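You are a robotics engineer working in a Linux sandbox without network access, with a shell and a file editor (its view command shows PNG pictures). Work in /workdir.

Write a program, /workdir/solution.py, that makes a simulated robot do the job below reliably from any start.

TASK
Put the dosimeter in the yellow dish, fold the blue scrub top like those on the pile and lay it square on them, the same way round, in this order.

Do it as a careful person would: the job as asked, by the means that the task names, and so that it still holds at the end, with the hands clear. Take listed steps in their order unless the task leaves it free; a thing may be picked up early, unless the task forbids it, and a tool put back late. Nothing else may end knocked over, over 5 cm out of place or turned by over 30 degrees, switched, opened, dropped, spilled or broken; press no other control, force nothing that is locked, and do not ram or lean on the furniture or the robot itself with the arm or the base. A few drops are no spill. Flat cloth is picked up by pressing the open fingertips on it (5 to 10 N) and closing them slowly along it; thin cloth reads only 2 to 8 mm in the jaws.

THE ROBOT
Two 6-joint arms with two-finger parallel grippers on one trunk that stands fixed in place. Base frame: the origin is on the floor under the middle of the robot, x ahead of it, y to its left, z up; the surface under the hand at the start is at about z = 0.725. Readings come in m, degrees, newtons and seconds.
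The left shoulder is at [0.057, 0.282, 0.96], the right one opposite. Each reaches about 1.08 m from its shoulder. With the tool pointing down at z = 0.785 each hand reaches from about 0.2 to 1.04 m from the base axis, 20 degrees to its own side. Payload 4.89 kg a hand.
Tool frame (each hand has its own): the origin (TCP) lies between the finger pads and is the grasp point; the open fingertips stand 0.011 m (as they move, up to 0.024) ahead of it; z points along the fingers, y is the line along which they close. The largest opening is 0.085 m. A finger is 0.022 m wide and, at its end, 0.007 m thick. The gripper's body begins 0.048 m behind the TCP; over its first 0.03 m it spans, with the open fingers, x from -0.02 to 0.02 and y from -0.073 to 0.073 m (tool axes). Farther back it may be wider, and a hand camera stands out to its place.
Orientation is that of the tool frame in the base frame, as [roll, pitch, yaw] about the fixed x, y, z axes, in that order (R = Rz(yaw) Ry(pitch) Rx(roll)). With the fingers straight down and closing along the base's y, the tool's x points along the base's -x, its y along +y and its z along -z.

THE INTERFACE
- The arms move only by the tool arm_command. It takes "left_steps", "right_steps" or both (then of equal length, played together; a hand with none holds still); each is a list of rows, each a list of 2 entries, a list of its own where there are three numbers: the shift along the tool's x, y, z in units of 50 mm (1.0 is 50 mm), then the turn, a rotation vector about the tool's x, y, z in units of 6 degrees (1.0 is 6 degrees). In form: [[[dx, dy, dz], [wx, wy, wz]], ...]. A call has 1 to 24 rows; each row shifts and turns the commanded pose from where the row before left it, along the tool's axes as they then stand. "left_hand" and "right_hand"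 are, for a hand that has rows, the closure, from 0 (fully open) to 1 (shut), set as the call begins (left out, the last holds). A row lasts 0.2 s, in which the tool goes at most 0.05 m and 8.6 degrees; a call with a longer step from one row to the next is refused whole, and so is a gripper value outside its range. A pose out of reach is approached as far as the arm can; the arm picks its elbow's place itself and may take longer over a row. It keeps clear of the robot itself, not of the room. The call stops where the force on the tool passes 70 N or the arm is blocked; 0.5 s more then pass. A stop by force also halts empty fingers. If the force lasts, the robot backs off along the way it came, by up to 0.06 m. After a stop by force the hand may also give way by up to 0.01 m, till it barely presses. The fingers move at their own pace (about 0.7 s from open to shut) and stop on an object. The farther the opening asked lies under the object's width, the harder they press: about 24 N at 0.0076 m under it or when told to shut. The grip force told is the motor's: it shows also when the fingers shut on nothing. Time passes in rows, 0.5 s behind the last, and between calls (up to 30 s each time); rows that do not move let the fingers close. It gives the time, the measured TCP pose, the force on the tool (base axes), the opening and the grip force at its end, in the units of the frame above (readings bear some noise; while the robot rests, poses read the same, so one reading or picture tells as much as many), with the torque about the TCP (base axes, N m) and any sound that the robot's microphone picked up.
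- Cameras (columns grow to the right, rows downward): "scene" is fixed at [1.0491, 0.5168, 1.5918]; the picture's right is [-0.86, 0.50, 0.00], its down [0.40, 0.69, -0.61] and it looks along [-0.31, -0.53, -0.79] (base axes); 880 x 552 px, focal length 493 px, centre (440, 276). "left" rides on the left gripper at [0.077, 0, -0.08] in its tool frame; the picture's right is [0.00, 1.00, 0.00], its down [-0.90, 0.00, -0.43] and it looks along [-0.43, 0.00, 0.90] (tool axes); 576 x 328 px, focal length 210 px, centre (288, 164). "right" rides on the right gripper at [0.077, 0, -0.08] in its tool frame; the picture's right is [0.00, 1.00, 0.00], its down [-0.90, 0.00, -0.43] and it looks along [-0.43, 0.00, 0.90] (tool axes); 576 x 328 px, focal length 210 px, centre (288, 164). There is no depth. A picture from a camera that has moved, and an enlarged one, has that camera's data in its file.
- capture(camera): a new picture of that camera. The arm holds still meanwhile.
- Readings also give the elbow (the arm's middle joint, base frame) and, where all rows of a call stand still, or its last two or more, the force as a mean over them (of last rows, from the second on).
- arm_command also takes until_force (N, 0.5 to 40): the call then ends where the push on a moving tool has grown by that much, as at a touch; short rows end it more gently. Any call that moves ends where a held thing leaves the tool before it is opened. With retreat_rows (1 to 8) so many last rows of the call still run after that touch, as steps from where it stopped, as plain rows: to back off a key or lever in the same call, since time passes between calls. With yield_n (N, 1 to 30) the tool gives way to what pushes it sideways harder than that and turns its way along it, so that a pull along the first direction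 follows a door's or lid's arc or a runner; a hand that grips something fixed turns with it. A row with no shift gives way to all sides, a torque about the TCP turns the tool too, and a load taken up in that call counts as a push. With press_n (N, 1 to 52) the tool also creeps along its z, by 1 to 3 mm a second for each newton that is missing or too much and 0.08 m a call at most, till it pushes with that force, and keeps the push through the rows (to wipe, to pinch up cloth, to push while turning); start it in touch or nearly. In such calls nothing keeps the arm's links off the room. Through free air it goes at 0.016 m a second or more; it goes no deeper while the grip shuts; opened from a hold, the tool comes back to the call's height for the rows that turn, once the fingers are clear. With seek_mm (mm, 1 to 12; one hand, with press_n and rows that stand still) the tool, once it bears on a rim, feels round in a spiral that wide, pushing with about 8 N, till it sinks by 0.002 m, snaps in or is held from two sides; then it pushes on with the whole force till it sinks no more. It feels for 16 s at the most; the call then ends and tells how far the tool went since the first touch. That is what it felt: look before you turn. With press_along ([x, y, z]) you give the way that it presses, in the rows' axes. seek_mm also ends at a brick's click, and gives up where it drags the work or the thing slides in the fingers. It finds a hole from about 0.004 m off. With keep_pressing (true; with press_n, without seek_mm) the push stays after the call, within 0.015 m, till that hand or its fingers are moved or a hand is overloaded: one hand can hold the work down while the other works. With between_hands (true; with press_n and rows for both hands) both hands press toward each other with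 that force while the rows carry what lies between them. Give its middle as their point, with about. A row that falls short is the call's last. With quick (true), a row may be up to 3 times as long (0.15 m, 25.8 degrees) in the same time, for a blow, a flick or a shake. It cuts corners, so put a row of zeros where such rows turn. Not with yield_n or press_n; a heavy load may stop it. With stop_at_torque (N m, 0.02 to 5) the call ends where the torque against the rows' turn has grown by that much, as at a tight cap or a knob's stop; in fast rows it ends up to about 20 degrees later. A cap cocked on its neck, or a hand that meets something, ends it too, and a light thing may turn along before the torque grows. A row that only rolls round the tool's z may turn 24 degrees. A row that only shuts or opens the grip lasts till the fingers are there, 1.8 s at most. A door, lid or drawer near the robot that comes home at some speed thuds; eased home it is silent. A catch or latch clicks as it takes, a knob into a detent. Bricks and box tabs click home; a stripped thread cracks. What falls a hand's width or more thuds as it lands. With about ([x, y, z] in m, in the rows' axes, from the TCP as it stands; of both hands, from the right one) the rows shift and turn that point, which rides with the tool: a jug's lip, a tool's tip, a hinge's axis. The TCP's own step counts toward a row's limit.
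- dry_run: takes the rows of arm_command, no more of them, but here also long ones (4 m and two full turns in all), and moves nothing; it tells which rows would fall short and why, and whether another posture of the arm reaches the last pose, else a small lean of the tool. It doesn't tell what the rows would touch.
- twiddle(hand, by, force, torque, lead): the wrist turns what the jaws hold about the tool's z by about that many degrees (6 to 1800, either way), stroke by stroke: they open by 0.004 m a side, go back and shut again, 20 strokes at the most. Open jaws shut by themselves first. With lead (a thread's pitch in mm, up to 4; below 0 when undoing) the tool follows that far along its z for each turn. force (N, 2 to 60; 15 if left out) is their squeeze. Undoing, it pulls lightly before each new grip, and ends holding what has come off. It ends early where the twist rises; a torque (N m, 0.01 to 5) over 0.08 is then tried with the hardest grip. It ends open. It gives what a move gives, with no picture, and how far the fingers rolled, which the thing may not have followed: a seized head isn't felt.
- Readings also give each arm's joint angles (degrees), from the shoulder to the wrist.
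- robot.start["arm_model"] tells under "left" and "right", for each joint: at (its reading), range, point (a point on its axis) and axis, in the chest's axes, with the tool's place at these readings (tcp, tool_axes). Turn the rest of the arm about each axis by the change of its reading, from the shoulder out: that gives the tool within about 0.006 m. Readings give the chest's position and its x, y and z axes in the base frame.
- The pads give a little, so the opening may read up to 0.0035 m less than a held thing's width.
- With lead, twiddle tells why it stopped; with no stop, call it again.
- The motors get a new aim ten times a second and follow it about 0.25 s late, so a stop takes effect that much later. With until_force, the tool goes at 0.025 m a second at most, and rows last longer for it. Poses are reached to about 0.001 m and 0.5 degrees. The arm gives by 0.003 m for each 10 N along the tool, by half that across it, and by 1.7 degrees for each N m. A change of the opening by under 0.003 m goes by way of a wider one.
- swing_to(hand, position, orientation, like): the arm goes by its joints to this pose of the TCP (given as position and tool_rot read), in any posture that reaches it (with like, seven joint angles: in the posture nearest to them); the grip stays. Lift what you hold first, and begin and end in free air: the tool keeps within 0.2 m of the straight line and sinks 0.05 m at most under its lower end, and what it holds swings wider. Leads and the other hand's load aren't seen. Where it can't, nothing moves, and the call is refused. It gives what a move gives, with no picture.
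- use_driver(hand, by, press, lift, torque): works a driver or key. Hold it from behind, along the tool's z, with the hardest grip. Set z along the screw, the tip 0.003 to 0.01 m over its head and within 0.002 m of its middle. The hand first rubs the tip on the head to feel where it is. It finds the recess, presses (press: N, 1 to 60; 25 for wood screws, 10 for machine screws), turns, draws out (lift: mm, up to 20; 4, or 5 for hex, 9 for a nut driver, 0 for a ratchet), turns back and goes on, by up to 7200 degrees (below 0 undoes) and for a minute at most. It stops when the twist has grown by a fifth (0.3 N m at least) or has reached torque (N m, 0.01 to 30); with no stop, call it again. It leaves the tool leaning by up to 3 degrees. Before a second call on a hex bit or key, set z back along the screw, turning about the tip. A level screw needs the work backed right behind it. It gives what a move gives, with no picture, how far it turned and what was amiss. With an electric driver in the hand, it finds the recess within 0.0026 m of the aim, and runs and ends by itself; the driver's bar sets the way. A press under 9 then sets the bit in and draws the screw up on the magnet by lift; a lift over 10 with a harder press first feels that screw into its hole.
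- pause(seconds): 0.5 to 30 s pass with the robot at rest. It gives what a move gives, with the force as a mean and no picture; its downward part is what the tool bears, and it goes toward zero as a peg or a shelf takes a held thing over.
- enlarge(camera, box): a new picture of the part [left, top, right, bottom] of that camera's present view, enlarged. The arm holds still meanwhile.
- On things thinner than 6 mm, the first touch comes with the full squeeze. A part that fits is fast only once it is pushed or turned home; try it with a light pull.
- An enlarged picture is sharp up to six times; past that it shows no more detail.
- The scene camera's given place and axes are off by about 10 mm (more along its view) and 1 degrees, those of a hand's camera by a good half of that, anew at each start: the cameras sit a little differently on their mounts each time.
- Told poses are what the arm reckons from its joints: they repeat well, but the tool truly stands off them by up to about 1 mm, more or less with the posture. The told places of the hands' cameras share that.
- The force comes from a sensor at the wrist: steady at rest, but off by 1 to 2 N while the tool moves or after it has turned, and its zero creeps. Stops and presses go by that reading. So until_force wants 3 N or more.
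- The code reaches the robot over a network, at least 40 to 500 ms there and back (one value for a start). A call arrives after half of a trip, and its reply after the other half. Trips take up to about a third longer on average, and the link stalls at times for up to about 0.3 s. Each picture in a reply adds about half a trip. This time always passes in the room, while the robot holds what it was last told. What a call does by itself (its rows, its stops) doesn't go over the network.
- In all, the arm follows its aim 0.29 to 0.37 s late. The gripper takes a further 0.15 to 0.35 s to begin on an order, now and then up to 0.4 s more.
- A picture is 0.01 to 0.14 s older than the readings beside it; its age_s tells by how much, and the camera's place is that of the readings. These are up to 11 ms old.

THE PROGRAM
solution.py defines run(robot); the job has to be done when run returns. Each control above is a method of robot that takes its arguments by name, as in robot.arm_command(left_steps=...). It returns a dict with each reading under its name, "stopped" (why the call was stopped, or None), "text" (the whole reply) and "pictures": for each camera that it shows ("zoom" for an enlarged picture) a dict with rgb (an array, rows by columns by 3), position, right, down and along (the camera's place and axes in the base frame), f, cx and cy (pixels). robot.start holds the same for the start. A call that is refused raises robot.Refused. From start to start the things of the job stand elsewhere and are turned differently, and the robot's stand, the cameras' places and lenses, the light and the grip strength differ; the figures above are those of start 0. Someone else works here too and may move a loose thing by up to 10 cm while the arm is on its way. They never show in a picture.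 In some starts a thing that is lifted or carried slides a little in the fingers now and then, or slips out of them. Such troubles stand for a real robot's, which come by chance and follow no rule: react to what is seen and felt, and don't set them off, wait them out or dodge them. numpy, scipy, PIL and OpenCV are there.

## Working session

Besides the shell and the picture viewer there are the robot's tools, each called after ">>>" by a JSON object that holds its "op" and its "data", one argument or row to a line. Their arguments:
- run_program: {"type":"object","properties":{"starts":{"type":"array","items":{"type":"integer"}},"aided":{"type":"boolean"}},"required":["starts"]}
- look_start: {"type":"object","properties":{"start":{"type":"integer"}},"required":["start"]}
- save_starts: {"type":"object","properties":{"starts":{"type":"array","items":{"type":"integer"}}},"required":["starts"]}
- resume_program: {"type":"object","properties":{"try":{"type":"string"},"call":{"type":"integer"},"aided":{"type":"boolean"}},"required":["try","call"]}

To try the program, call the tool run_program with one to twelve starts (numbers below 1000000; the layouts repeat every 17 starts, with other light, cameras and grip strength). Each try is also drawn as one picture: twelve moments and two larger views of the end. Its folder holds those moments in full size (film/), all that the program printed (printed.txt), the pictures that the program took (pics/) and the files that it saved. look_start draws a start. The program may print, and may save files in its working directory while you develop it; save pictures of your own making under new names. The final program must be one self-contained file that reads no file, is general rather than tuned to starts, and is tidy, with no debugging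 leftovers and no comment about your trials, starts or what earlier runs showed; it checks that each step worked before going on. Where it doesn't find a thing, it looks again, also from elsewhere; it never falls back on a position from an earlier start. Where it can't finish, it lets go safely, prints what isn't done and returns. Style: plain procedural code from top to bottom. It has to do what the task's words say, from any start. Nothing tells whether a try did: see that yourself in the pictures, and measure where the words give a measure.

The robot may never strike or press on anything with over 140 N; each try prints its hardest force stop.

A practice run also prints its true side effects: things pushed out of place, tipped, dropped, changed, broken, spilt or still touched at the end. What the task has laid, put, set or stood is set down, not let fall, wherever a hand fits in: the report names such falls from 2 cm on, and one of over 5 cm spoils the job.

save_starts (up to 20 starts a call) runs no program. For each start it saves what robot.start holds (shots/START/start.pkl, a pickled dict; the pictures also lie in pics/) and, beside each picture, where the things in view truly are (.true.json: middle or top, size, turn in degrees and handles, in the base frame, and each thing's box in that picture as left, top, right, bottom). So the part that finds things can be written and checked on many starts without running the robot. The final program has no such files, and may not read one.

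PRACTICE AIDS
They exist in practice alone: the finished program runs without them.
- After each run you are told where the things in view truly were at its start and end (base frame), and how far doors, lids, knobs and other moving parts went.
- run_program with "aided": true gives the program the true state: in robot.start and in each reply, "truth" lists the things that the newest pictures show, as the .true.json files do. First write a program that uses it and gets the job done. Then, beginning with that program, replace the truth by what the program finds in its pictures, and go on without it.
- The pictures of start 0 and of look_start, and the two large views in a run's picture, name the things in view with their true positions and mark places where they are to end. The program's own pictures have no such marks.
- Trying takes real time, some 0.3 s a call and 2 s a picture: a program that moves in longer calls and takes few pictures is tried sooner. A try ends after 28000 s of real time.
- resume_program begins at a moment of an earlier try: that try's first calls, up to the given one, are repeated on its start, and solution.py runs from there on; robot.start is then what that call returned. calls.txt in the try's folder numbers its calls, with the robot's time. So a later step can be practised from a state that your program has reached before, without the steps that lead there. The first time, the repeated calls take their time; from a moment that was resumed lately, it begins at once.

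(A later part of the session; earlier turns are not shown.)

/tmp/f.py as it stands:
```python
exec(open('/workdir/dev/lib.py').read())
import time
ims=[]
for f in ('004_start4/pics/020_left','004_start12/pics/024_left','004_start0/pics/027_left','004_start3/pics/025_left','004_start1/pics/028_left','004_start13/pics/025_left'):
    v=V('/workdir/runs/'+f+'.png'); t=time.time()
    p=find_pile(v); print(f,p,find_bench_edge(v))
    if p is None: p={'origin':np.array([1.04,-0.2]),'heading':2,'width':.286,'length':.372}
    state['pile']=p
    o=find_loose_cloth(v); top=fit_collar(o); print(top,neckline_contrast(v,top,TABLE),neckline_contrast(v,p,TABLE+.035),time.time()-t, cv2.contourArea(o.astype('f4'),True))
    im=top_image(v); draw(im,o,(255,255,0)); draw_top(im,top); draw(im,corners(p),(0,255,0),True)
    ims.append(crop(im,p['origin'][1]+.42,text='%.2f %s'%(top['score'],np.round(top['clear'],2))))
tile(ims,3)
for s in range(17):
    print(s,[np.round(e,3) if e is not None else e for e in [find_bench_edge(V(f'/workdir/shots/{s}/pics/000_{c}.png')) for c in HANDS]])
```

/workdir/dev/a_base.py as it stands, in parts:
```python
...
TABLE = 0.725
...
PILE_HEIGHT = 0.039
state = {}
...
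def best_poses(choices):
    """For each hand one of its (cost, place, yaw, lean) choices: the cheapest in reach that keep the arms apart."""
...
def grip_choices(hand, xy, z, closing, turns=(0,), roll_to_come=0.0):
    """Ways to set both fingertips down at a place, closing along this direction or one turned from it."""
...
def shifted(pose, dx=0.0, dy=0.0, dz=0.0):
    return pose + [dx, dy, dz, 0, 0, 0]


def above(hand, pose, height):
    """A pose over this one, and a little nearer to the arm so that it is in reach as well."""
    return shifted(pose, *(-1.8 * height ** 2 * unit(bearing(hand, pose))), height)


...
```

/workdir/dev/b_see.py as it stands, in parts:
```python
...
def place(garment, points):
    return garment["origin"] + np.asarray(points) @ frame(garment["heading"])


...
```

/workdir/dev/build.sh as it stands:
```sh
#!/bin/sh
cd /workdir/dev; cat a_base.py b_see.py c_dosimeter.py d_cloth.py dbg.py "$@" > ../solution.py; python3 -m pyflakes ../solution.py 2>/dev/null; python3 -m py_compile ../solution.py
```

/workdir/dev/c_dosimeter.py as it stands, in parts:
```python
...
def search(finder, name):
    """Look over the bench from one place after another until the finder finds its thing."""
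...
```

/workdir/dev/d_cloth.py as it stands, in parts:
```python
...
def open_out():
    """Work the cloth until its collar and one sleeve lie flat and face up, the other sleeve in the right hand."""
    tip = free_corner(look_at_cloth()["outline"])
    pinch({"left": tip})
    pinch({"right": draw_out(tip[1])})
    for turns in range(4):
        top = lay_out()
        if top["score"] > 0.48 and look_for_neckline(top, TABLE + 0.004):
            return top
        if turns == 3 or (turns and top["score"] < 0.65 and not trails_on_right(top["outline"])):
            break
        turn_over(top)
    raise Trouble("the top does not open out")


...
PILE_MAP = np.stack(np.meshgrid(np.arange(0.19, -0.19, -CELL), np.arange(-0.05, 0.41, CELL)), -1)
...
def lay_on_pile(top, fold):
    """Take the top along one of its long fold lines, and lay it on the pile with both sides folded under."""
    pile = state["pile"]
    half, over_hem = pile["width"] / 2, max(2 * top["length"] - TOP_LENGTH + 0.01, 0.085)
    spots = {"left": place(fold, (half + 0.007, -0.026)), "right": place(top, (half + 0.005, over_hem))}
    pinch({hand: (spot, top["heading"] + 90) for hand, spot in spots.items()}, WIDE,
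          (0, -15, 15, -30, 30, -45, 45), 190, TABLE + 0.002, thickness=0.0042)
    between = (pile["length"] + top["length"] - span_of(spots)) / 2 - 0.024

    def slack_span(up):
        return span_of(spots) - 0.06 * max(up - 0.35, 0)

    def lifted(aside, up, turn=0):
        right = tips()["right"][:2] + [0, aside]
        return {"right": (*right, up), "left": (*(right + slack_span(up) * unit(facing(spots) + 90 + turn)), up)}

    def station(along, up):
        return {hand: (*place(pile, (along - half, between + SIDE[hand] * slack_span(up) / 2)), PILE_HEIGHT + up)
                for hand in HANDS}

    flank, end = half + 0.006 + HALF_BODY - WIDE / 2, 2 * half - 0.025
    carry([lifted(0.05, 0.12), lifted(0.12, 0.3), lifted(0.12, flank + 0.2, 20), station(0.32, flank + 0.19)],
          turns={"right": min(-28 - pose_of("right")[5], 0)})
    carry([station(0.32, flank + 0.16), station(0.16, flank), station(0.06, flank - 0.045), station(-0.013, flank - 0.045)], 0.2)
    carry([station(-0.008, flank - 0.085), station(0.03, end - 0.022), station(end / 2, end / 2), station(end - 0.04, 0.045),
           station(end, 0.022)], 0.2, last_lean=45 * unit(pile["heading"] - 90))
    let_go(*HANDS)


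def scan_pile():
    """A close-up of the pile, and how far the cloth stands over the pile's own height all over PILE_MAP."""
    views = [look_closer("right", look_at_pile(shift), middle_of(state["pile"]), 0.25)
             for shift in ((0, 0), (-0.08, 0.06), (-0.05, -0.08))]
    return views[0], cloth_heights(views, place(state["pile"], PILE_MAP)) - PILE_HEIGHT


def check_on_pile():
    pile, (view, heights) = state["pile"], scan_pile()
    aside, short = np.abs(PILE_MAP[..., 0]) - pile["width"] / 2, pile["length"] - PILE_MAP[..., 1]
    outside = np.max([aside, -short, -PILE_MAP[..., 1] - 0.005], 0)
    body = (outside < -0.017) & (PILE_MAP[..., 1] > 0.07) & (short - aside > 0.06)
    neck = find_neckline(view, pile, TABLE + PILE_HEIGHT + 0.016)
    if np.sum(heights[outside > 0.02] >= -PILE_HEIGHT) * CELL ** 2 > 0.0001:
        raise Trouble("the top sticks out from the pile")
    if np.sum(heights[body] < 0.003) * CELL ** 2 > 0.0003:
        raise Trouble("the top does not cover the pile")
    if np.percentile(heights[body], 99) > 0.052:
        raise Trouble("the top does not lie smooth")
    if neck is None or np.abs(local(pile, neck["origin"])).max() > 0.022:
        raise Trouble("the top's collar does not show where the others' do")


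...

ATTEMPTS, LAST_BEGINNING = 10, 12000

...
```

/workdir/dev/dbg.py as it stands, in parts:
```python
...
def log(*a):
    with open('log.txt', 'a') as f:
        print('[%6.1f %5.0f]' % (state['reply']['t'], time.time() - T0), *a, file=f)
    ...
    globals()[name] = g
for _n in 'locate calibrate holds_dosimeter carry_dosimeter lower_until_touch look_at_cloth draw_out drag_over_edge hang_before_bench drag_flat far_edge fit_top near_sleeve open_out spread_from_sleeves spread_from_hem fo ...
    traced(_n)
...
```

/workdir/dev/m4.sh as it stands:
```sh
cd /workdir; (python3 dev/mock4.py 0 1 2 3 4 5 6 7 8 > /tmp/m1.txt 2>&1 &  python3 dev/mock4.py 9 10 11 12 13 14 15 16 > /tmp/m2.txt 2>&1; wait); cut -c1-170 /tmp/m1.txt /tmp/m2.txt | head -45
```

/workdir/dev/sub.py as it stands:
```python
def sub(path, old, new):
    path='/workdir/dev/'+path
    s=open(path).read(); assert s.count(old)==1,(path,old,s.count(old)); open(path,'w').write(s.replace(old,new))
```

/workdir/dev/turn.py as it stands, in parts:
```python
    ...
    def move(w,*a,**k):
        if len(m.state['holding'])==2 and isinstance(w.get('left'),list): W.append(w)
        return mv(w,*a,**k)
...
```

```bash
cd /workdir/dev; python3 - <<'E'
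from sub import sub
sub('d_cloth.py','(0, -15, 15, -30, 30, -45, 45), 190','(0, -15, 15, 22, 30), 190')
sub('d_cloth.py','''def check_on_pile():
    pile, (view, heights) = state["pile"], scan_pile()
''','''def pat_smooth():
    """Pat down the highest humps of the top on the pile; gives the last scan of it."""
    for _ in range(4):
        view, heights = scan_pile()
        humps = ndimage.gaussian_filter(np.maximum(heights, 0), 4)
        if humps.max() < 0.036:
            return view, heights
        spot = place(state["pile"], PILE_MAP.reshape(-1, 2)[humps.argmax()])
        pat = best_poses({"right": grip_choices("right", spot, TABLE + PILE_HEIGHT + 0.008, 45, (0, 20, -20))})["right"]
        way = [above("right", pat, 0.14), shifted(pat, dz=0.045)]
        move({"right": way}, opening={"right": 0.025})
        move({"right": pat}, 0.04, until_force=5)
        move({"right": way[::-1]})
    return scan_pile()


def check_on_pile(view, heights):
    pile = state["pile"]
''')
sub('d_cloth.py','            check_on_pile()\n','            check_on_pile(*pat_smooth())\n')
E
cd ..; sh dev/build.sh;  python3 dev/turn.py nv runs/019_start* runs/018_start* runs/017_start* 2>&1 | grep -A1 -E "_start|Error" | grep -v "^--" | cut -c1-130 | paste - - | awk '{$2="";$3="";$4="";$5="";$6="";$7="";$8=""; print}' | cut -c1-130; cat dev/lib.py | head -50
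```

```text
019_start51        f -96 [ 0.99 0.13 0.87 17.18 -5.37 -166.65] [ 0.74 0.15 0.87 13.77 11.59 -5.75] clr 0.031 link-tool 0.141 off-t
019_start52        f -97 [ 0.98 0.14 0.87 17.2 -5.31 -169.41] [ 0.73 0.16 0.87 18.18 15.67 -8.09] clr 0.043 link-tool 0.153 off-to
019_start53        f -98 [ 0.92 0.25 0.87 5.88 -1.19 -164.46] [ 0.66 0.28 0.87 7.87 9.06 -9.82] clr 0.051 link-tool 0.161 off-tool
019_start54        f -92 [ 0.94 0.14 0.87 5.71 -1.83 -164.72] [ 0.69 0.14 0.87 4.46 4.01 -4.48] clr 0.044 link-tool 0.153 off-tool
019_start55        f-100 [ 0.94 0.25 0.87 5.89 -1.14 -168.26] [ 0.68 0.29 0.87 7.91 9.02 -7.43] clr 0.037 fore-link 0.148 fore-too
019_start56        f -97 [ 0.98 0.15 0.87 9.89 -15.04 -168.33] [ 0.73 0.17 0.87 4.51 3.96 -7.5 ] clr 0.031 link-tool 0.141 off-too
019_start58        f -93 [ 0.94 0.14 0.87 5.71 -1.85 -164.25] [ 0.69 0.15 0.87 4.44 4.03 -4.09] clr 0.041 link-tool 0.149 off-tool
019_start59        f -93 [ 0.94 0.19 0.87 5.8 -1.52 -163.81] [ 0.69 0.2 0.87 4.26 4.23 -3.73] clr 0.042 link-tool 0.151 off-tool
019_start60        f -92 [ 0.94 0.13 0.87 11.41 -3.73 -164.5 ] [ 0.69 0.14 0.87 8.98 7.96 -4.3 ] clr 0.043 link-tool 0.153 off-too
019_start61        f-105 [ 0.97 0.18 0.87 6.93 -9.8 -168.38] [ 0.72 0.24 0.87 8.51 8.46 -0.44] clr 0.036 link-tool 0.146 off-tool
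019_start65        f-103 [ 0.96 0.2 0.87 5.83 -1.42 -167.66] [0.7 0.25 0.87 8.29 8.68 0.16] clr 0.034 fore-tool 0.147 fore-link 0.
018_start39        f-101 [ 0.97 0.14 0.87 11.47 -3.54 -169.31] [ 0.73 0.18 0.87 13.38 12.04 -8.01] clr 0.039 link-tool 0.148 off-t
018_start40        f -93 [ 0.98 0.14 0.87 17.23 -5.21 -166.9 ] [ 0.73 0.15 0.87 13.73 11.64 -6.3 ] clr 0.036 link-tool 0.146 off-t
018_start43        f -95 [ 0.93 0.13 0.87 5.69 -1.89 -165.03] [ 0.69 0.15 0.87 8.95 8. -4.75] clr 0.046 link-tool 0.156 off-tool
018_start47        f -90 [ 0.94 0.14 0.87 11.43 -3.66 -164.46] [ 0.7 0.14 0.87 9.04 7.9 -4.27] clr 0.037 link-tool 0.147 off-tool
018_start50        f-101 [ 0.91 0.27 0.87 0. 0. -160.76] [ 0.65 0.31 0.87 7.54 9.34 -13.46] clr 0.026 fore-link 0.138 fo
import sys,glob,os; sys.path.insert(0,'/workdir/dev')
from vis import *
for _f in sorted(glob.glob('/workdir/dev/[a-d]_*.py')): exec(compile(open(_f).read(),_f,'exec'))
def V(path,mount=np.zeros(6)): return corrected(load(path),mount)
def top_image(v,z=TABLE,gain=1.4):
    im=np.clip(sample(v,v['rgb'],GRID,z)*gain,0,255).astype('u1'); return im
def draw(im,pts,col,closed=False): cv2.polylines(im,[to_cells(pts)],closed,col,1)
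def draw_top(im,top,col=(255,0,0)):
    draw(im,place(top,np.vstack([HALF_TOP,HALF_TOP[::-1]*[-1,1]])),col)
def crop(im,y,half=0.55,text=''):
    c=int((y-GRID[0,0,1])/CELL); n=int(half/CELL); im=np.pad(im,((0,0),(n,n),(0,0)))[:400,c:c+2*n][::-1,::-1].copy()
    for i,t in enumerate(text.split('\n')): cv2.putText(im,t,(3,12+13*i),0,.42,(255,0,0),1)
    return im
def tile(ims,cols,out='/workdir/pics/s.png'):
    ims=list(ims)
    while len(ims)%cols: ims.append(ims[0]*0)
    save(out,np.vstack([np.hstack(ims[i:i+cols]) for i in range(0,len(ims),cols)]))
def PV(path):
    d=pickle.load(open(path,'rb')); p=d['picture']; p['rgb']=cv2.imdecode(p['rgb'],1); state.update(d['state'])
    if 'bench' not in d['state'] and d['state'].get('edge') is not None: state['bench']=dict(slope=state['edge'][0],x0=state['edge'][1],end=1.)
    return corrected(p,state['mount'].get(d['camera'].rstrip('Z'),np.zeros(6)))
def log(*a): print(*a)
def pile_side(): return max(corners(state["pile"])[:, 1].max(), min(-0.06,state['bench']['end']-.82))
```

```bash
cd /workdir; python3 - <<'E'
import re,glob
for d in sorted(glob.glob('runs/01[3-9]_start*')):
    try: txt=open(d+'/log.txt').read()
    except: continue
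    out=[]
    for l in txt.split('\n'):
        if '>> open_out' in l: out.append('|')
        elif '<< fit_top' in l:
            out.append('%s/%s'%(re.search(r"'score': ([\d.]+)",l)[1][:4],re.search(r"'heading': (-?\d+)",l)[1]))
        elif '<< find_neckline' in l: out.append('n' if 'None' in l[-6:] else 'N')
        elif '>> turn_over' in l: out.append('T')
        elif '<< spread_from_sleeves' in l: out.append('S')
        elif '<< spread_from_hem' in l: out.append('H')
        elif '<< measure_folded' in l: out.append('F')
        elif '<< check_on_pile' in l: out.append('OK')
        elif 'TROUBLE' in l: out.append('!'+l.split('TROUBLE')[1][5:25].replace(' ','_'))
    print(d[5:].replace('_start','/'),' '.join(out)[:200])
E
```

```text
013/17 | 0.9/-127 S H
013/20 | 0.92/-128 S H
013/21 | 0.82/-127 0.79/-138 !eback_(most_recent_c
013/22 | 0.79/-115 S H
013/28 | 0.88/-127 S H
013/33 | 0.90/-127 S H
014/19 | 0.88/-128 S !eback_(most_recent_c | 0.50/-143 !eback_(most_recent_c
014/24 | !eback_(most_recent_c | !eback_(most_recent_c | !eback_(most_recent_c
014/26 | 0.62/-122 S H F
014/30 | !eback_(most_recent_c | !eback_(most_recent_c | !eback_(most_recent_c
014/31 
014/38 | 0.89/-127 S H F
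015/19 | 0.89/-127 N S H N F N OK
015/24 | 0.91/-131 N S H N F !cloth_could_not_be_c
015/26 | 0.94/-128 N S H N F N OK
015/28 | 0.38/-155 0.27/-75 0.82/-135 N S H !right_hand_has_no_ho
015/30 | 0.87/-131 N S H N F !cloth_could_not_be_c
015/31 | 0.71/-117 n T 0.86/-123 0.58/-89 n T !left_hand_has_no_hol
016/24 
017/0 
017/1 
017/2 
017/3 
018/39 | 0.88/-118 N S H N F N !top_sticks_out_from_
018/40 | 0.88/-127 N S H N F !left_hand_has_no_hol
018/41 | 0.91/-129 N S H !left_hand_has_no_hol
018/43 | 0.90/-128 N S H N F N !top_sticks_out_from_
018/47 | 0.90/-130 N S H N F N OK N OK
018/50 | 0.87/-128 N S H N F N OK
019/51 | 0.86/-126 N S H N F N !top_sticks_out_from_ | 0.70/-138 N S H N F N OK N !top's_collar_does_no
019/52 | 0.74/-116 n T 0.92/-119 0.68/-109 n T 0.70/-118 N !top's_hem_does_not_l | 0.49/-114 0.43/-173 0.88/-138 n T 0.91/-154 0.58/-85 N S H N F N OK N OK
019/53 | 0.92/-128 N S H N F N OK N OK
019/54 | 0.87/-130 N S H N F N OK N OK
019/55 | 0.9/-129 N S H N F N OK N OK
019/56 | 0.72/-115 N S H N F N OK N OK
019/58 | 0.91/-129 N S H N F N !top_does_not_lie_smo | 0.38/-109 !left_hand_has_no_hol | 0.55/-90 n T 0.56/-68 n T 0.51/-86 0.56/-94 n T 0.92/-117 N S H N F N !top_does_not_lie_smo
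019/59 | 0.94/-129 N S H N F N OK N OK
019/60 | 0.90/-126 N S H N F N !top_does_not_lie_smo | 0.79/-140 N S H N F N OK N OK
019/61 | 0.88/-128 N S H N F N !top_does_not_lie_smo | 0.47/-166 0.33/-167 0.35/-111 0.51/-166 !top_does_not_open_ou
019/62 | 0.42/-98 0.32/-81 0.45/-153 0.49/-157 !top_does_not_open_ou | 0.41/-152 !right_hand_cannot_re | !left_hand_has_no_hol | 0.83/-136 n T 0.60/-137 0.5/-102 !left_hand_has_no_hol
019/65 | 0.88/-126 N S H N F N !top_does_not_lie_smo | 0.68/-136 n T 0.41/-135 0.56/-99 n T 0.37/-125 0.30/-49 0.36/-163 0.34/-168 !top_does_not_open_ou
```

```bash
cd /workdir/dev; python3 - <<'E'
from sub import sub
sub('d_cloth.py','top["score"] > 0.48','top["score"] > 0.53')
sub('d_cloth.py','ATTEMPTS, LAST_BEGINNING = 10, 12000','ATTEMPTS, LAST_BEGINNING = 16, 12000')
sub('dbg.py','check_on_pile clear_pile','check_on_pile pat_smooth lay_out clear_pile')
E
cd ..; sh dev/build.sh; sh dev/m4.sh | cut -c1-200; python3 dev/mock2.py 4 2>&1 | tail -5 | cut -c1-200
```

```text
== layout 0 xe 0.61 ps -0.06 open 89/2.8 S0 33/1.0 [0.41 168]S180 38/0.7 [0.38 176]T 11/0.5 push 3/0.0 lay 56/1.6 clear 28/0.4 back 0/0.0 down 7/0.0 
== layout 1 xe 0.61 ps -0.06 open 89/2.9 S0 33/1.0 [0.41 168]S180 37/0.7 [0.38 176]T 11/0.5 push 3/0.0 lay 56/1.7 clear 28/0.5 back 0/0.0 down 7/0.0 
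== layout 2 xe 0.56 ps 0.05 open 91/2.8 S0 34/1.0 [0.40 168]S180 37/0.7 [0.38 173]T 11/0.4 push 3/0.0 lay 54/1.8 clear 28/0.6 back 0/0.0 down 7/0.0 
== layout 3 xe 0.56 ps -0.06 open 88/2.8 S0 33/1.0 [0.43 178]S180 38/0.6 [0.39 180]T 11/0.4 push 2/0.0 lay 57/1.6 clear 28/0.5 back 0/0.0 down 7/0.0 
== layout 4 xe 0.56 ps 0.05 open 90/3.0 S0 34/1.1 [0.40 168]S180 37/0.8 [0.38 174]T 11/0.5 push 3/0.0 lay 54/1.4 clear 28/0.5 back 0/0.0 down 7/0.0 
== layout 5 xe 0.61 ps -0.05 open 89/2.7 S0 33/0.9 [0.41 168]S180 37/0.7 [0.38 175]T 11/0.6 push 3/0.0 lay 55/2.0 clear 28/0.7 back 0/0.0 down 7/0.0 
== layout 6 xe 0.61 ps -0.06 open 89/2.7 S0 33/0.9 [0.41 168]S180 38/0.7 [0.38 176]T 11/0.5 push 3/0.0 lay 56/1.5 clear 28/0.5 back 0/0.0 down 7/0.0 
== layout 7 xe 0.56 ps -0.22 open 87/2.5 S0 33/1.0 [0.43 178]S180 38/0.6 [0.39 180]T 11/0.4 push 19/0.1 lay 56/1.5 clear 28/0.4 back 16/0.0 down 5/0.0 
== layout 8 xe 0.56 ps 0.00 open 90/2.7 S0 34/1.0 [0.43 169]S180 37/0.6 [0.39 180]T 11/0.4 push 3/0.0 lay 54/1.2 clear 28/0.4 back 0/0.0 down 7/0.0 
== layout 9 xe 0.56 ps -0.13 open 88/2.9 S0 33/0.9 [0.43 178]S180 38/0.6 [0.38 180]T 11/0.4 push 2/0.0 lay 56/1.9 clear 28/0.5 back 0/0.0 down 7/0.0 
== layout 10 xe 0.61 ps -0.00 open 91/3.2 S0 33/1.0 [0.38 168]S180 37/0.7 [0.38 168]T 11/0.5 push 3/0.0 lay 56/1.7 clear 28/0.5 back 0/0.0 down 7/0.0 
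== layout 11 xe 0.66 ps -0.03 open 90/3.2 S0 34/1.4 [0.35 168]S180 37/0.7 [0.35 168]T 11/0.5 push 3/0.0 lay 57/1.9 clear 28/0.6 back 0/0.0 down 7/0.0 
== layout 12 xe 0.56 ps 0.06 open 90/3.1 S0 34/1.0 [0.40 168]S180 37/0.7 [0.38 172]T 11/0.4 push 2/0.0 lay 54/1.4 clear 28/0.5 back 0/0.0 down 7/0.0 
== layout 13 xe 0.56 ps -0.22 open 87/2.6 S0 33/1.0 [0.43 178]S180 38/0.6 [0.38 180]T 11/0.5 push 19/0.1 lay 57/1.5 clear 28/0.4 back 17/0.1 down 5/0.0 
== layout 14 xe 0.61 ps 0.02 open 90/3.1 S0 34/1.1 [0.37 168]S180 37/0.8 [0.37 168]T 11/0.4 push 3/0.0 lay 58/2.0 clear 28/0.6 back 0/0.0 down 7/0.0 
== layout 15 xe 0.56 ps 0.06 open 91/2.9 S0 34/1.0 [0.40 168]S180 37/0.7 [0.38 173]T 11/0.4 push 3/0.0 lay 54/1.5 clear 28/0.6 back 0/0.0 down 7/0.0 
== layout 16 xe 0.56 ps 0.07 open 91/2.9 S0 34/1.0 [0.39 168]S180 37/0.7 [0.38 170]T 11/0.4 push 2/0.0 lay 55/1.6 clear 28/0.5 back 0/0.0 down 7/0.0 
Folding anew, since the right hand cannot reach [0.83 0.33 0.72].
Folding anew, since the right hand cannot reach [0.83 0.33 0.72].
Folding anew, since the right hand cannot reach [0.83 0.33 0.72].
The scrub top does not lie neatly folded on the pile: the right hand cannot reach [0.83 0.33 0.72].
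 t 1014.0000000000006
```

```bash
cd /workdir; echo "LIMIT = 5200" > dev/x4.py; sh dev/build.sh x4.py; for f in a_base b_see c_dosimeter d_cloth; do cp dev/$f.py dev/old9_$f.txt; done
```

```text
(no output)
```

>>> {"op": "run_program", "data": {
  "starts": [69,79,75,77,78,82,68,74,80,81,83,84],
  "aided": true
}}

```text
start 69: the program ran to its end; ended at 652 s after 324 calls; force stops 0; side effects: none; picture: runs/020_start69/film.png
truly, at the start (base frame, m): dosimeter middle [0.769, 0.104, 0.733], turned 138.0 degrees; dosimeter dish top [0.819, -0.467, 0.729], turned -87.0 degrees; blue scrub top middle [0.869, 0.298, 0.764], its own corners (two of the hem, then the upper outer ends) [[0.744, 0.341, 0.727], [0.823, 0.317, 0.727], [0.856, 0.23, 0.726], [0.788, 0.419, 0.726]], the middle of its top edge [0.99, 0.289, 0.727], 14% lying open
truly, at the end (base frame, m): dosimeter middle [0.818, -0.467, 0.737], turned 98.0 degrees; dosimeter dish top [0.819, -0.467, 0.729], turned -87.0 degrees; blue scrub top middle [0.842, -0.209, 0.775], its own corners (two of the hem, then the upper outer ends) [[0.983, -0.17, 0.766], [0.995, -0.238, 0.766], [0.899, -0.143, 0.765], [0.884, -0.239, 0.774]], the middle of its top edge [1.023, -0.204, 0.766], 28% lying open
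Folding anew, since the top does not open out.
Folding anew, since the top does not open out.
The dosimeter is in the dish, and the scrub top lies folded on the pile.

start 79: the program ran to its end; ended at 486 s after 201 calls; force stops 0; side effects: none; picture: runs/020_start79/film.png
truly, at the start (base frame, m): dosimeter middle [0.885, 0.078, 0.733], turned 139.0 degrees; dosimeter dish top [0.787, -0.469, 0.729], turned -99.0 degrees; blue scrub top middle [0.876, 0.345, 0.764], its own corners (two of the hem, then the upper outer ends) [[0.745, 0.362, 0.727], [0.827, 0.354, 0.727], [0.878, 0.276, 0.726], [0.773, 0.447, 0.726]], the middle of its top edge [0.997, 0.362, 0.727], 14% lying open
truly, at the end (base frame, m): dosimeter middle [0.787, -0.468, 0.737], turned 103.0 degrees; dosimeter dish top [0.787, -0.469, 0.729], turned -99.0 degrees; blue scrub top middle [0.985, 0.31, 0.737], its own corners (two of the hem, then the upper outer ends) [[0.787, 0.556, 0.729], [0.753, 0.093, 0.737], [0.92, 0.03, 0.737], [0.999, 0.556, 0.74]], the middle of its top edge [1.043, 0.335, 0.731], 51% lying open
Folding anew, since the right hand has no hold on the cloth.
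Folding anew, since the top does not open out.
 open_out
    look_at_cloth(); raise Enough()
                     ^^^^^^^^^^^^^^
<run_path>.Enough

start 75: the program ran to its end; ended at 430 s after 185 calls; force stops 0; side effects: none; picture: runs/020_start75/film.png
truly, at the start (base frame, m): dosimeter middle [0.713, -0.181, 0.733], turned -144.0 degrees; dosimeter dish top [0.761, -0.737, 0.729], turned -102.0 degrees; blue scrub top middle [0.86, 0.034, 0.764], its own corners (two of the hem, then the upper outer ends) [[0.731, 0.061, 0.727], [0.812, 0.047, 0.727], [0.856, -0.035, 0.726], [0.765, 0.144, 0.726]], the middle of its top edge [0.981, 0.04, 0.727], 14% lying open; folded blue scrub top middle [0.822, -0.468, 0.754], turned -95.0 degrees; folded blue scrub top middle [0.827, -0.471, 0.734], turned -98.0 degrees
truly, at the end (base frame, m): dosimeter middle [0.761, -0.736, 0.737], turned 171.0 degrees; dosimeter dish top [0.761, -0.737, 0.729], turned -102.0 degrees; blue scrub top middle [0.809, -0.471, 0.775], its own corners (two of the hem, then the upper outer ends) [[0.961, -0.441, 0.766], [0.957, -0.519, 0.766], [0.875, -0.406, 0.765], [0.857, -0.499, 0.779]], the middle of its top edge [0.986, -0.484, 0.766], 28% lying open
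The dosimeter is in the dish, and the scrub top lies folded on the pile.

start 77: the program ran to its end; ended at 484 s after 250 calls; force stops 0; side effects: none; picture: runs/020_start77/film.png
truly, at the start (base frame, m): dosimeter middle [0.644, -0.092, 0.733], turned 65.0 degrees; dosimeter dish top [0.66, -0.578, 0.729], turned -56.0 degrees; blue scrub top middle [0.893, 0.21, 0.764], its own corners (two of the hem, then the upper outer ends) [[0.771, 0.26, 0.727], [0.848, 0.232, 0.727], [0.877, 0.143, 0.726], [0.82, 0.335, 0.726]], the middle of its top edge [1.014, 0.194, 0.727], 14% lying open; yellow dish middle [0.66, -0.578, 0.736], turned -56.0 degrees; folded blue scrub top middle [0.912, -0.308, 0.754], turned -95.0 degrees; folded blue scrub top middle [0.917, -0.31, 0.734], turned -97.0 degrees
truly, at the end (base frame, m): dosimeter middle [0.66, -0.577, 0.737], turned 22.0 degrees; dosimeter dish top [0.66, -0.578, 0.729], turned -56.0 degrees; blue scrub top middle [0.872, -0.302, 0.777], its own corners (two of the hem, then the upper outer ends) [[1.019, -0.273, 0.766], [0.993, -0.342, 0.765], [0.951, -0.259, 0.765], [0.921, -0.301, 0.785]], the middle of its top edge [1.047, -0.317, 0.766], 27% lying open
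solution.py:103: RuntimeWarning: invalid value encountered in arcsin
  return {"spare": UPPER_ARM + FOREARM - stretch, "bend": np.degrees(np.arcsin(z @ across)),
The dosimeter is in the dish, and the scrub top lies folded on the pile.

start 78: the program ran to its end; ended at 345 s after 175 calls; force stops 0; side effects: none; picture: runs/020_start78/film.png
truly, at the start (base frame, m): dosimeter middle [0.849, 0.108, 0.733], turned 136.0 degrees; dosimeter dish top [0.808, -0.393, 0.729], turned -107.0 degrees; blue scrub top middle [0.853, 0.39, 0.764], its own corners (two of the hem, then the upper outer ends) [[0.741, 0.462, 0.727], [0.812, 0.419, 0.727], [0.824, 0.327, 0.726], [0.804, 0.527, 0.726]], the middle of its top edge [0.968, 0.352, 0.727], 14% lying open; folded blue scrub top middle [0.854, -0.153, 0.754], turned -86.0 degrees; folded blue scrub top middle [0.858, -0.146, 0.734], turned -89.0 degrees; yellow dish middle [0.808, -0.393, 0.736], turned -107.0 degrees
truly, at the end (base frame, m): dosimeter middle [0.807, -0.393, 0.737], turned 104.0 degrees; dosimeter dish top [0.808, -0.393, 0.729], turned -107.0 degrees; blue scrub top middle [0.84, -0.153, 0.775], its own corners (two of the hem, then the upper outer ends) [[1.01, -0.084, 0.766], [1.005, -0.188, 0.766], [0.893, -0.082, 0.765], [0.887, -0.147, 0.778]], the middle of its top edge [1.007, -0.149, 0.768], 28% lying open
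The dosimeter is in the dish, and the scrub top lies folded on the pile.

start 82: the program ran to its end; ended at 402 s after 196 calls; force stops 0; side effects: none; picture: runs/020_start82/film.png
truly, at the start (base frame, m): dosimeter middle [0.804, 0.18, 0.733], turned -124.0 degrees; dosimeter dish top [0.76, -0.39, 0.729], turned -101.0 degrees; blue scrub top middle [0.948, 0.441, 0.764], its own corners (two of the hem, then the upper outer ends) [[0.828, 0.497, 0.727], [0.904, 0.465, 0.727], [0.928, 0.375, 0.726], [0.881, 0.57, 0.726]], the middle of its top edge [1.067, 0.42, 0.727], 14% lying open; folded blue scrub top middle [0.871, -0.14, 0.754], turned -84.0 degrees; folded blue scrub top middle [0.874, -0.131, 0.734], turned -87.0 degrees
truly, at the end (base frame, m): dosimeter middle [0.759, -0.389, 0.737], turned -161.0 degrees; dosimeter dish top [0.76, -0.39, 0.729], turned -101.0 degrees; blue scrub top middle [0.86, -0.133, 0.776], its own corners (two of the hem, then the upper outer ends) [[0.98, -0.103, 0.766], [1.025, -0.189, 0.766], [0.919, -0.063, 0.765], [0.92, -0.166, 0.772]], the middle of its top edge [1.032, -0.123, 0.766], 27% lying open
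The dosimeter is in the dish, and the scrub top lies folded on the pile.

start 68: the program ran to its end; ended at 471 s after 225 calls; force stops 0; side effects: none; picture: runs/020_start68/film.png
truly, at the start (base frame, m): dosimeter middle [0.78, 0.084, 0.733], turned -70.0 degrees; dosimeter dish top [0.823, -0.502, 0.729], turned -117.0 degrees; blue scrub top middle [0.915, 0.372, 0.764], its own corners (two of the hem, then the upper outer ends) [[0.805, 0.446, 0.727], [0.875, 0.402, 0.727], [0.886, 0.309, 0.726], [0.868, 0.509, 0.726]], the middle of its top edge [1.03, 0.333, 0.727], 14% lying open; folded blue scrub top middle [0.847, -0.222, 0.754], turned -86.0 degrees; folded blue scrub top middle [0.851, -0.215, 0.734], turned -88.0 degrees
truly, at the end (base frame, m): dosimeter middle [0.822, -0.5, 0.737], turned -111.0 degrees; dosimeter dish top [0.823, -0.502, 0.729], turned -117.0 degrees; blue scrub top middle [0.956, 0.346, 0.736], its own corners (two of the hem, then the upper outer ends) [[1.05, 0.024, 0.741], [0.855, 0.038, 0.727], [0.675, 0.446, 0.736], [1.077, 0.565, 0.738]], the middle of its top edge [1.018, 0.602, 0.727], 54% lying open
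Folding anew, since the top is not folded straight.
Folding anew, since the top does not open out.
 open_out
    look_at_cloth(); raise Enough()
                     ^^^^^^^^^^^^^^
<run_path>.Enough

start 74: the program ran to its end; ended at 600 s after 292 calls; force stops 0; side effects: none; picture: runs/020_start74/film.png
truly, at the start (base frame, m): dosimeter middle [0.836, 0.045, 0.733], turned -170.0 degrees; dosimeter dish top [0.808, -0.513, 0.729], turned -64.0 degrees; blue scrub top middle [0.901, 0.31, 0.764], its own corners (two of the hem, then the upper outer ends) [[0.8, 0.394, 0.727], [0.865, 0.344, 0.727], [0.865, 0.25, 0.726], [0.869, 0.451, 0.726]], the middle of its top edge [1.011, 0.258, 0.727], 14% lying open
truly, at the end (base frame, m): dosimeter middle [0.806, -0.512, 0.737], turned 152.0 degrees; dosimeter dish top [0.808, -0.513, 0.729], turned -64.0 degrees; blue scrub top middle [0.863, -0.255, 0.776], its own corners (two of the hem, then the upper outer ends) [[0.975, -0.235, 0.766], [1.02, -0.336, 0.766], [0.955, -0.244, 0.765], [0.904, -0.304, 0.779]], the middle of its top edge [1.038, -0.24, 0.766], 29% lying open
Folding anew, since the top's collar does not show where the others' do.
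The dosimeter is in the dish, and the scrub top lies folded on the pile.

start 80: the program ran to its end; ended at 798 s after 379 calls; force stops 0; side effects: none; picture: runs/020_start80/film.png
truly, at the start (base frame, m): dosimeter middle [0.747, 0.132, 0.733], turned -19.0 degrees; dosimeter dish top [0.766, -0.356, 0.729], turned -57.0 degrees; blue scrub top middle [0.792, 0.503, 0.764], its own corners (two of the hem, then the upper outer ends) [[0.663, 0.535, 0.727], [0.744, 0.517, 0.727], [0.785, 0.434, 0.726], [0.701, 0.616, 0.726]], the middle of its top edge [0.913, 0.504, 0.727], 14% lying open; folded blue scrub top middle [0.833, -0.094, 0.754], turned -95.0 degrees; folded blue scrub top middle [0.838, -0.097, 0.734], turned -98.0 degrees; yellow dish middle [0.766, -0.356, 0.736], turned -57.0 degrees
truly, at the end (base frame, m): dosimeter middle [0.766, -0.356, 0.737], turned -53.0 degrees; dosimeter dish top [0.766, -0.356, 0.729], turned -57.0 degrees; blue scrub top middle [0.825, -0.093, 0.776], its own corners (two of the hem, then the upper outer ends) [[0.956, -0.092, 0.766], [0.985, -0.167, 0.766], [0.911, -0.045, 0.765], [0.857, -0.099, 0.783]], the middle of its top edge [1.003, -0.097, 0.766], 28% lying open
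Folding anew, since the collar does not show on the half folded top.
Folding anew, since the top does not open out.
The dosimeter is in the dish, and the scrub top lies folded on the pile.

start 81: the program ran to its end; ended at 408 s after 198 calls; force stops 0; side effects: none; picture: runs/020_start81/film.png
truly, at the start (base frame, m): dosimeter middle [0.765, -0.252, 0.733], turned 4.0 degrees; dosimeter dish top [0.672, -0.759, 0.729], turned -99.0 degrees; blue scrub top middle [0.847, 0.021, 0.764], its own corners (two of the hem, then the upper outer ends) [[0.732, 0.086, 0.727], [0.805, 0.048, 0.727], [0.822, -0.044, 0.726], [0.79, 0.154, 0.726]], the middle of its top edge [0.964, -0.01, 0.727], 14% lying open; folded blue scrub top middle [0.828, -0.488, 0.754], turned -93.0 degrees; folded blue scrub top middle [0.833, -0.489, 0.734], turned -96.0 degrees
truly, at the end (base frame, m): dosimeter middle [0.672, -0.759, 0.737], turned -39.0 degrees; dosimeter dish top [0.672, -0.759, 0.729], turned -99.0 degrees; blue scrub top middle [0.818, -0.498, 0.775], its own corners (two of the hem, then the upper outer ends) [[0.971, -0.48, 0.766], [0.979, -0.546, 0.766], [0.861, -0.428, 0.765], [0.859, -0.509, 0.777]], the middle of its top edge [0.992, -0.504, 0.766], 27% lying open
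The dosimeter is in the dish, and the scrub top lies folded on the pile.

start 83: the program ran to its end; ended at 360 s after 195 calls; force stops 0; side effects: none; picture: runs/020_start83/film.png
truly, at the start (base frame, m): dosimeter middle [0.653, 0.169, 0.733], turned -60.0 degrees; dosimeter dish top [0.709, -0.34, 0.729], turned -92.0 degrees; blue scrub top middle [0.884, 0.52, 0.764], its own corners (two of the hem, then the upper outer ends) [[0.755, 0.549, 0.727], [0.836, 0.533, 0.727], [0.879, 0.45, 0.726], [0.791, 0.631, 0.726]], the middle of its top edge [1.005, 0.524, 0.727], 14% lying open; folded blue scrub top middle [0.785, -0.094, 0.754], turned -87.0 degrees; folded blue scrub top middle [0.789, -0.088, 0.734], turned -90.0 degrees; yellow dish middle [0.709, -0.34, 0.736], turned -92.0 degrees
truly, at the end (base frame, m): dosimeter middle [0.709, -0.34, 0.737], turned -99.0 degrees; dosimeter dish top [0.709, -0.34, 0.729], turned -92.0 degrees; blue scrub top middle [0.776, -0.094, 0.775], its own corners (two of the hem, then the upper outer ends) [[0.887, -0.081, 0.77], [0.958, -0.184, 0.765], [0.855, -0.041, 0.765], [0.808, -0.1, 0.775]], the middle of its top edge [0.951, -0.074, 0.766], 28% lying open
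The dosimeter is in the dish, and the scrub top lies folded on the pile.

start 84: the program ran to its end; ended at 340 s after 184 calls; force stops 0; side effects: none; picture: runs/020_start84/film.png
truly, at the start (base frame, m): dosimeter middle [0.731, 0.184, 0.733], turned 113.0 degrees; dosimeter dish top [0.778, -0.326, 0.729], turned -114.0 degrees; blue scrub top middle [0.857, 0.532, 0.764], its own corners (two of the hem, then the upper outer ends) [[0.735, 0.584, 0.727], [0.812, 0.554, 0.727], [0.84, 0.465, 0.726], [0.786, 0.658, 0.726]], the middle of its top edge [0.977, 0.514, 0.727], 14% lying open
truly, at the end (base frame, m): dosimeter middle [0.778, -0.324, 0.737], turned 79.0 degrees; dosimeter dish top [0.778, -0.326, 0.729], turned -114.0 degrees; blue scrub top middle [0.865, -0.077, 0.775], its own corners (two of the hem, then the upper outer ends) [[0.973, -0.049, 0.766], [1.038, -0.133, 0.766], [0.942, -0.019, 0.765], [0.914, -0.107, 0.777]], the middle of its top edge [1.042, -0.042, 0.766], 28% lying open
The dosimeter is in the dish, and the scrub top lies folded on the pile.
```

```bash
cd /workdir; cat > dev/seq.py <<'E'
import re,glob,sys
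for d in sys.argv[1:]:
    try: txt=open(d+'/log.txt').read()
    except: continue
    out=[]
    for l in txt.split('\n'):
        if '>> open_out' in l: out.append('\n     |'+l[8:13].strip()+'s')
        elif '<< fit_top' in l:
            out.append('%s/%s'%(re.search(r"'score': ([\d.]+)",l)[1][:4],re.search(r"'heading': (-?\d+)",l)[1]))
        elif '<< find_neckline' in l: out.append('n' if 'None' in l[-6:] else 'N')
        elif '>> turn_over' in l: out.append('T')
        elif '<< spread_from_sleeves' in l: out.append('S')
        elif '<< spread_from_hem' in l: out.append('H')
        elif '<< measure_folded' in l: out.append('F')
        elif "'until_force': 5" in l: out.append('p')
        elif '<< check_on_pile' in l: out.append('OK'+l[8:13])
        elif 'TROUBLE' in l: out.append('!'+l.split('TROUBLE')[1][5:30].replace(' ','_'))
    print(d[5:].replace('_start','/'),' '.join(out))
E
python3 dev/seq.py runs/020_start*; cat dev/hm.py
```

```text
020/68 
     |103s 0.83/-117 N S H N !top_is_not_folded_straigh 
     |2938s 0.52/-158 T 0.48/-154 0.33/-95 T 0.48/-89 !top_does_not_open_out
020/69 
     |89s 0.45/-96 T 0.53/-100 0.86/-116 n T 0.51/-95 T 0.73/-99 n !top_does_not_open_out 
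     |3736s 0.49/-117 T 0.52/-56 !top_does_not_open_out 
     |5041s 0.84/-133 N S H N F p N OK 7120
020/74 
     |104s 0.90/-127 N S H N F p p N !top's_collar_does_not_sho 
     |4334s 0.86/-139 N S H N F N OK 6343
020/75 
     |131s 0.98/-132 N S H N F p N OK 4113
020/77 
     |107s 0.52/-92 T 0.58/-103 n T 0.91/-85 N S H N F p p p p N OK 5303
020/78 
     |116s 0.87/-127 N S H N F p N OK 3547
020/79 
     |133s 0.48/-101 T 0.43/-98 !right_hand_has_no_hold_on 
     |2505s 0.44/-164 T 0.37/-149 0.36/-172 T 0.49/-153 !top_does_not_open_out
020/80 
     |96s 0.59/-109 n T 0.60/-120 0.71/-101 N S H n !collar_does_not_show_on_t 
     |3693s 0.41/-86 T 0.45/-90 0.50/-67 !top_does_not_open_out 
     |5045s 0.38/-108 T 0.37/-116 0.90/-133 n T 0.88/-150 0.80/-93 N S H N F p N OK 8014
020/81 
     |114s 0.93/-131 N S H N F p p N OK 4031
020/82 
     |136s 0.90/-127 N S H N F p p N OK 4396
020/83 
     |100s 0.85/-127 N S H N F p p p N OK 4106
020/84 
     |94s 0.87/-126 N S H N F p p N OK 4265
"""hm.py cols rundir...: every final check: picture from above and height map, with measures"""
exec(open('/workdir/dev/lib.py').read())
import re
np.set_printoptions(precision=1,suppress=True,linewidth=200)
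def sharp(im):
    g=cv2.GaussianBlur(im.astype('f4'),(0,0),0.8); return np.clip(g+1.2*(g-cv2.GaussianBlur(g,(0,0),5)),0,255).astype('u1')
ims=[]; K=1.5
for d in sys.argv[2:]:
  txt=open(d+'/log.txt').read()
  for m in re.finditer(r'\] << lay_on_pile',txt):
    seg=txt[m.end():]; ns=re.findall(r'pic(\d+) rightZ',seg)[:3]
    views=[PV(d+'/v%03d_rightZ.pkl'%int(n)) for n in ns]; pile=state['pile']; H=cloth_heights(views,place(pile,PILE_MAP))
    res=re.search(r'TROUBLE (.*)|<< check_on_pile|\Z',seg)[0][-25:]
    im=cv2.applyColorMap(np.clip((H-.02)/.08*255,0,255).astype('u1'),cv2.COLORMAP_TURBO)[...,::-1]*(H>=0)[...,None]
    rgb=sample(views[0],views[0]['rgb'],place(pile,cv2.resize(PILE_MAP,None,fx=K,fy=K)),TABLE+.052); rgb=sharp(np.clip(rgb*205/np.percentile(rgb,85),0,255))
    px=lambda q:np.round(np.column_stack([.19-q[:,0],q[:,1]+.05])*500*K).astype('i4')
    on=H>PILE_HEIGHT+.003; on[:70]=H[:70]>=0; A,Dn=PILE_MAP[...,0],PILE_MAP[...,1]; w=pile['width']/2; t=''
    try:
        rows=[55,120,185]; neck=find_neckline(views[0],pile,TABLE+.055)
        t='L%s R%s near%s neck%s top%.1f'%(np.array([A[r][on[r]].max()-w for r in rows])*100,np.array([-A[r][on[r]].min()-w for r in rows])*100,np.array([Dn[:,c][on[:,c]].max()-pile['length'] for c in (45,95,145)])*100,neck and local(pile,neck['origin'])*100,100*np.percentile(H[60:195,35:155],99)-3.9)
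    except ValueError: pass
    tr=state.get('truth',{}).get('blue scrub top')
    if tr: q=local(pile,np.array(tr['corners'])[:,:2]); t+=' TRUE out%s z%.3f'%((np.abs(q[:,0])-w)*100,tr['top_z'])
    print(d[5:],t,res)
    for k,x in enumerate((rgb,cv2.resize(np.ascontiguousarray(im),None,fx=K,fy=K))):
        cv2.polylines(x,[px(local(pile,corners(pile)))],True,(255,255,255) if k else (0,255,0),1); cv2.putText(x,res if k else d[5:],(3,12),0,.45,(255,0,0),1); ims.append(x)
        if tr:
            for c in px(q): cv2.circle(x,tuple(c),2,(255,0,255),-1)
tile(ims,int(sys.argv[1]))
```

```bash
cd /workdir; python3 - <<'E'
import sys; sys.path.insert(0,'dev')
from sub import sub
sub('dev/hm.py',"""re.finditer(r'\\] << lay_on_pile',txt):
    seg=txt[m.end():]; ns=re.findall(r'pic(\\d+) rightZ',seg)[:3]""","""re.finditer(r'\\] << pat_smooth',txt):
    seg=txt[m.end():]; ns=re.findall(r'pic(\\d+) rightZ',txt[:m.end()])[-3:]""")
E
python3 dev/hm.py 6 runs/020_start*
```

```text
020_start69 L[-1.  -0.6 -1.4] R[-1.2  0.2 -0.4] near[-0.9 -0.9 -1.1] neck[-1.  -0.9] top3.5 TRUE out[-0.4  1.  -0.2 -1.7] z0.802 << check_on_pile
020_start74 L[-1.  -0.6 -0.4] R[-0.2 -0.2 -1.6] near[-1.  -1.2 -1.8] neck[ 0.6 -2. ] top4.1 TRUE out[-2.1  0.2 -0.5 -2.4] z0.807 show where the others' do
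020_start74 L[ 0.6 -0.8 -1.6] R[1.2 1.4 0.6] near[ 0.9 -0.5 -1.3] neck[ 0.6 -1.6] top3.3 TRUE out[ 0.6  0.7  0.8 -2.3] z0.803 << check_on_pile
020_start75 L[-0.5 -0.1 -0.5] R[-1.9 -0.3 -1.7] near[-1.1 -0.5 -0.9] neck[-0.6 -0. ] top3.9 TRUE out[ 0.4 -0.5 -1.6 -1.6] z0.812 << check_on_pile
020_start77 L[-1.9 -0.5 -0.9] R[-0.7  0.1 -2.9] near[ 0.9 -0.5 -0.3] neck[-0.4  0.9] top5.5 TRUE out[ 1.7 -0.8 -0.9 -1.7] z0.827 << check_on_pile
020_start78 L[-0.2 -0.6 -1.6] R[-0.8 -0.4 -1.8] near[-0.8 -0.4 -1. ] neck[-0.9  0.6] top3.7 TRUE out[-1.   0.4 -0.3 -2. ] z0.807 << check_on_pile
020_start80 L[-0.7 -0.1 -0.7] R[ 0.7  0.3 -1.3] near[-0.8 -1.  -1.8] neck[ 0.  -0.9] top3.9 TRUE out[ 0.8 -0.3 -1.3 -1.2] z0.806 << check_on_pile
020_start81 L[-0.6 -0.8 -2. ] R[-1.   0.8 -0. ] near[-0.9 -0.3 -0.5] neck[-1.  -0.1] top3.7 TRUE out[-0.7  0.8 -0.4 -2.1] z0.804 << check_on_pile
020_start82 L[-0.8  0.2 -0.8] R[-0.4 -1.2 -1.6] near[-0.7 -1.1 -1.7] neck[-0.3 -1.1] top4.7 TRUE out[-2.2  0.  -0.5 -1.1] z0.815 << check_on_pile
020_start83 L[-1.2 -0.4 -0.6] R[-0.8  0.  -0.8] near[-1.1 -1.1 -1.7] neck[ 2.7 -2.4] top3.9 TRUE out[-0.5  0.7 -0.  -2.4] z0.804 << check_on_pile
020_start84 L[-0.6 -0.4 -1.4] R[ 0.2  0.  -1.6] near[-0.4 -0.8 -1.8] neck[ 0.9 -1.4] top4.5 TRUE out[-0.8  0.3  0.1 -1.4] z0.810 << check_on_pileTraceback (most recent call last):
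  File "<stdin>", line 3, in <module>
  File "/workdir/dev/sub.py", line 3, in sub
    s=open(path).read(); assert s.count(old)==1,(path,old,s.count(old)); open(path,'w').write(s.replace(old,new))
      ~~~~^^^^^^
FileNotFoundError: [Errno 2] No such file or directory: '/workdir/dev/dev/hm.py'
```

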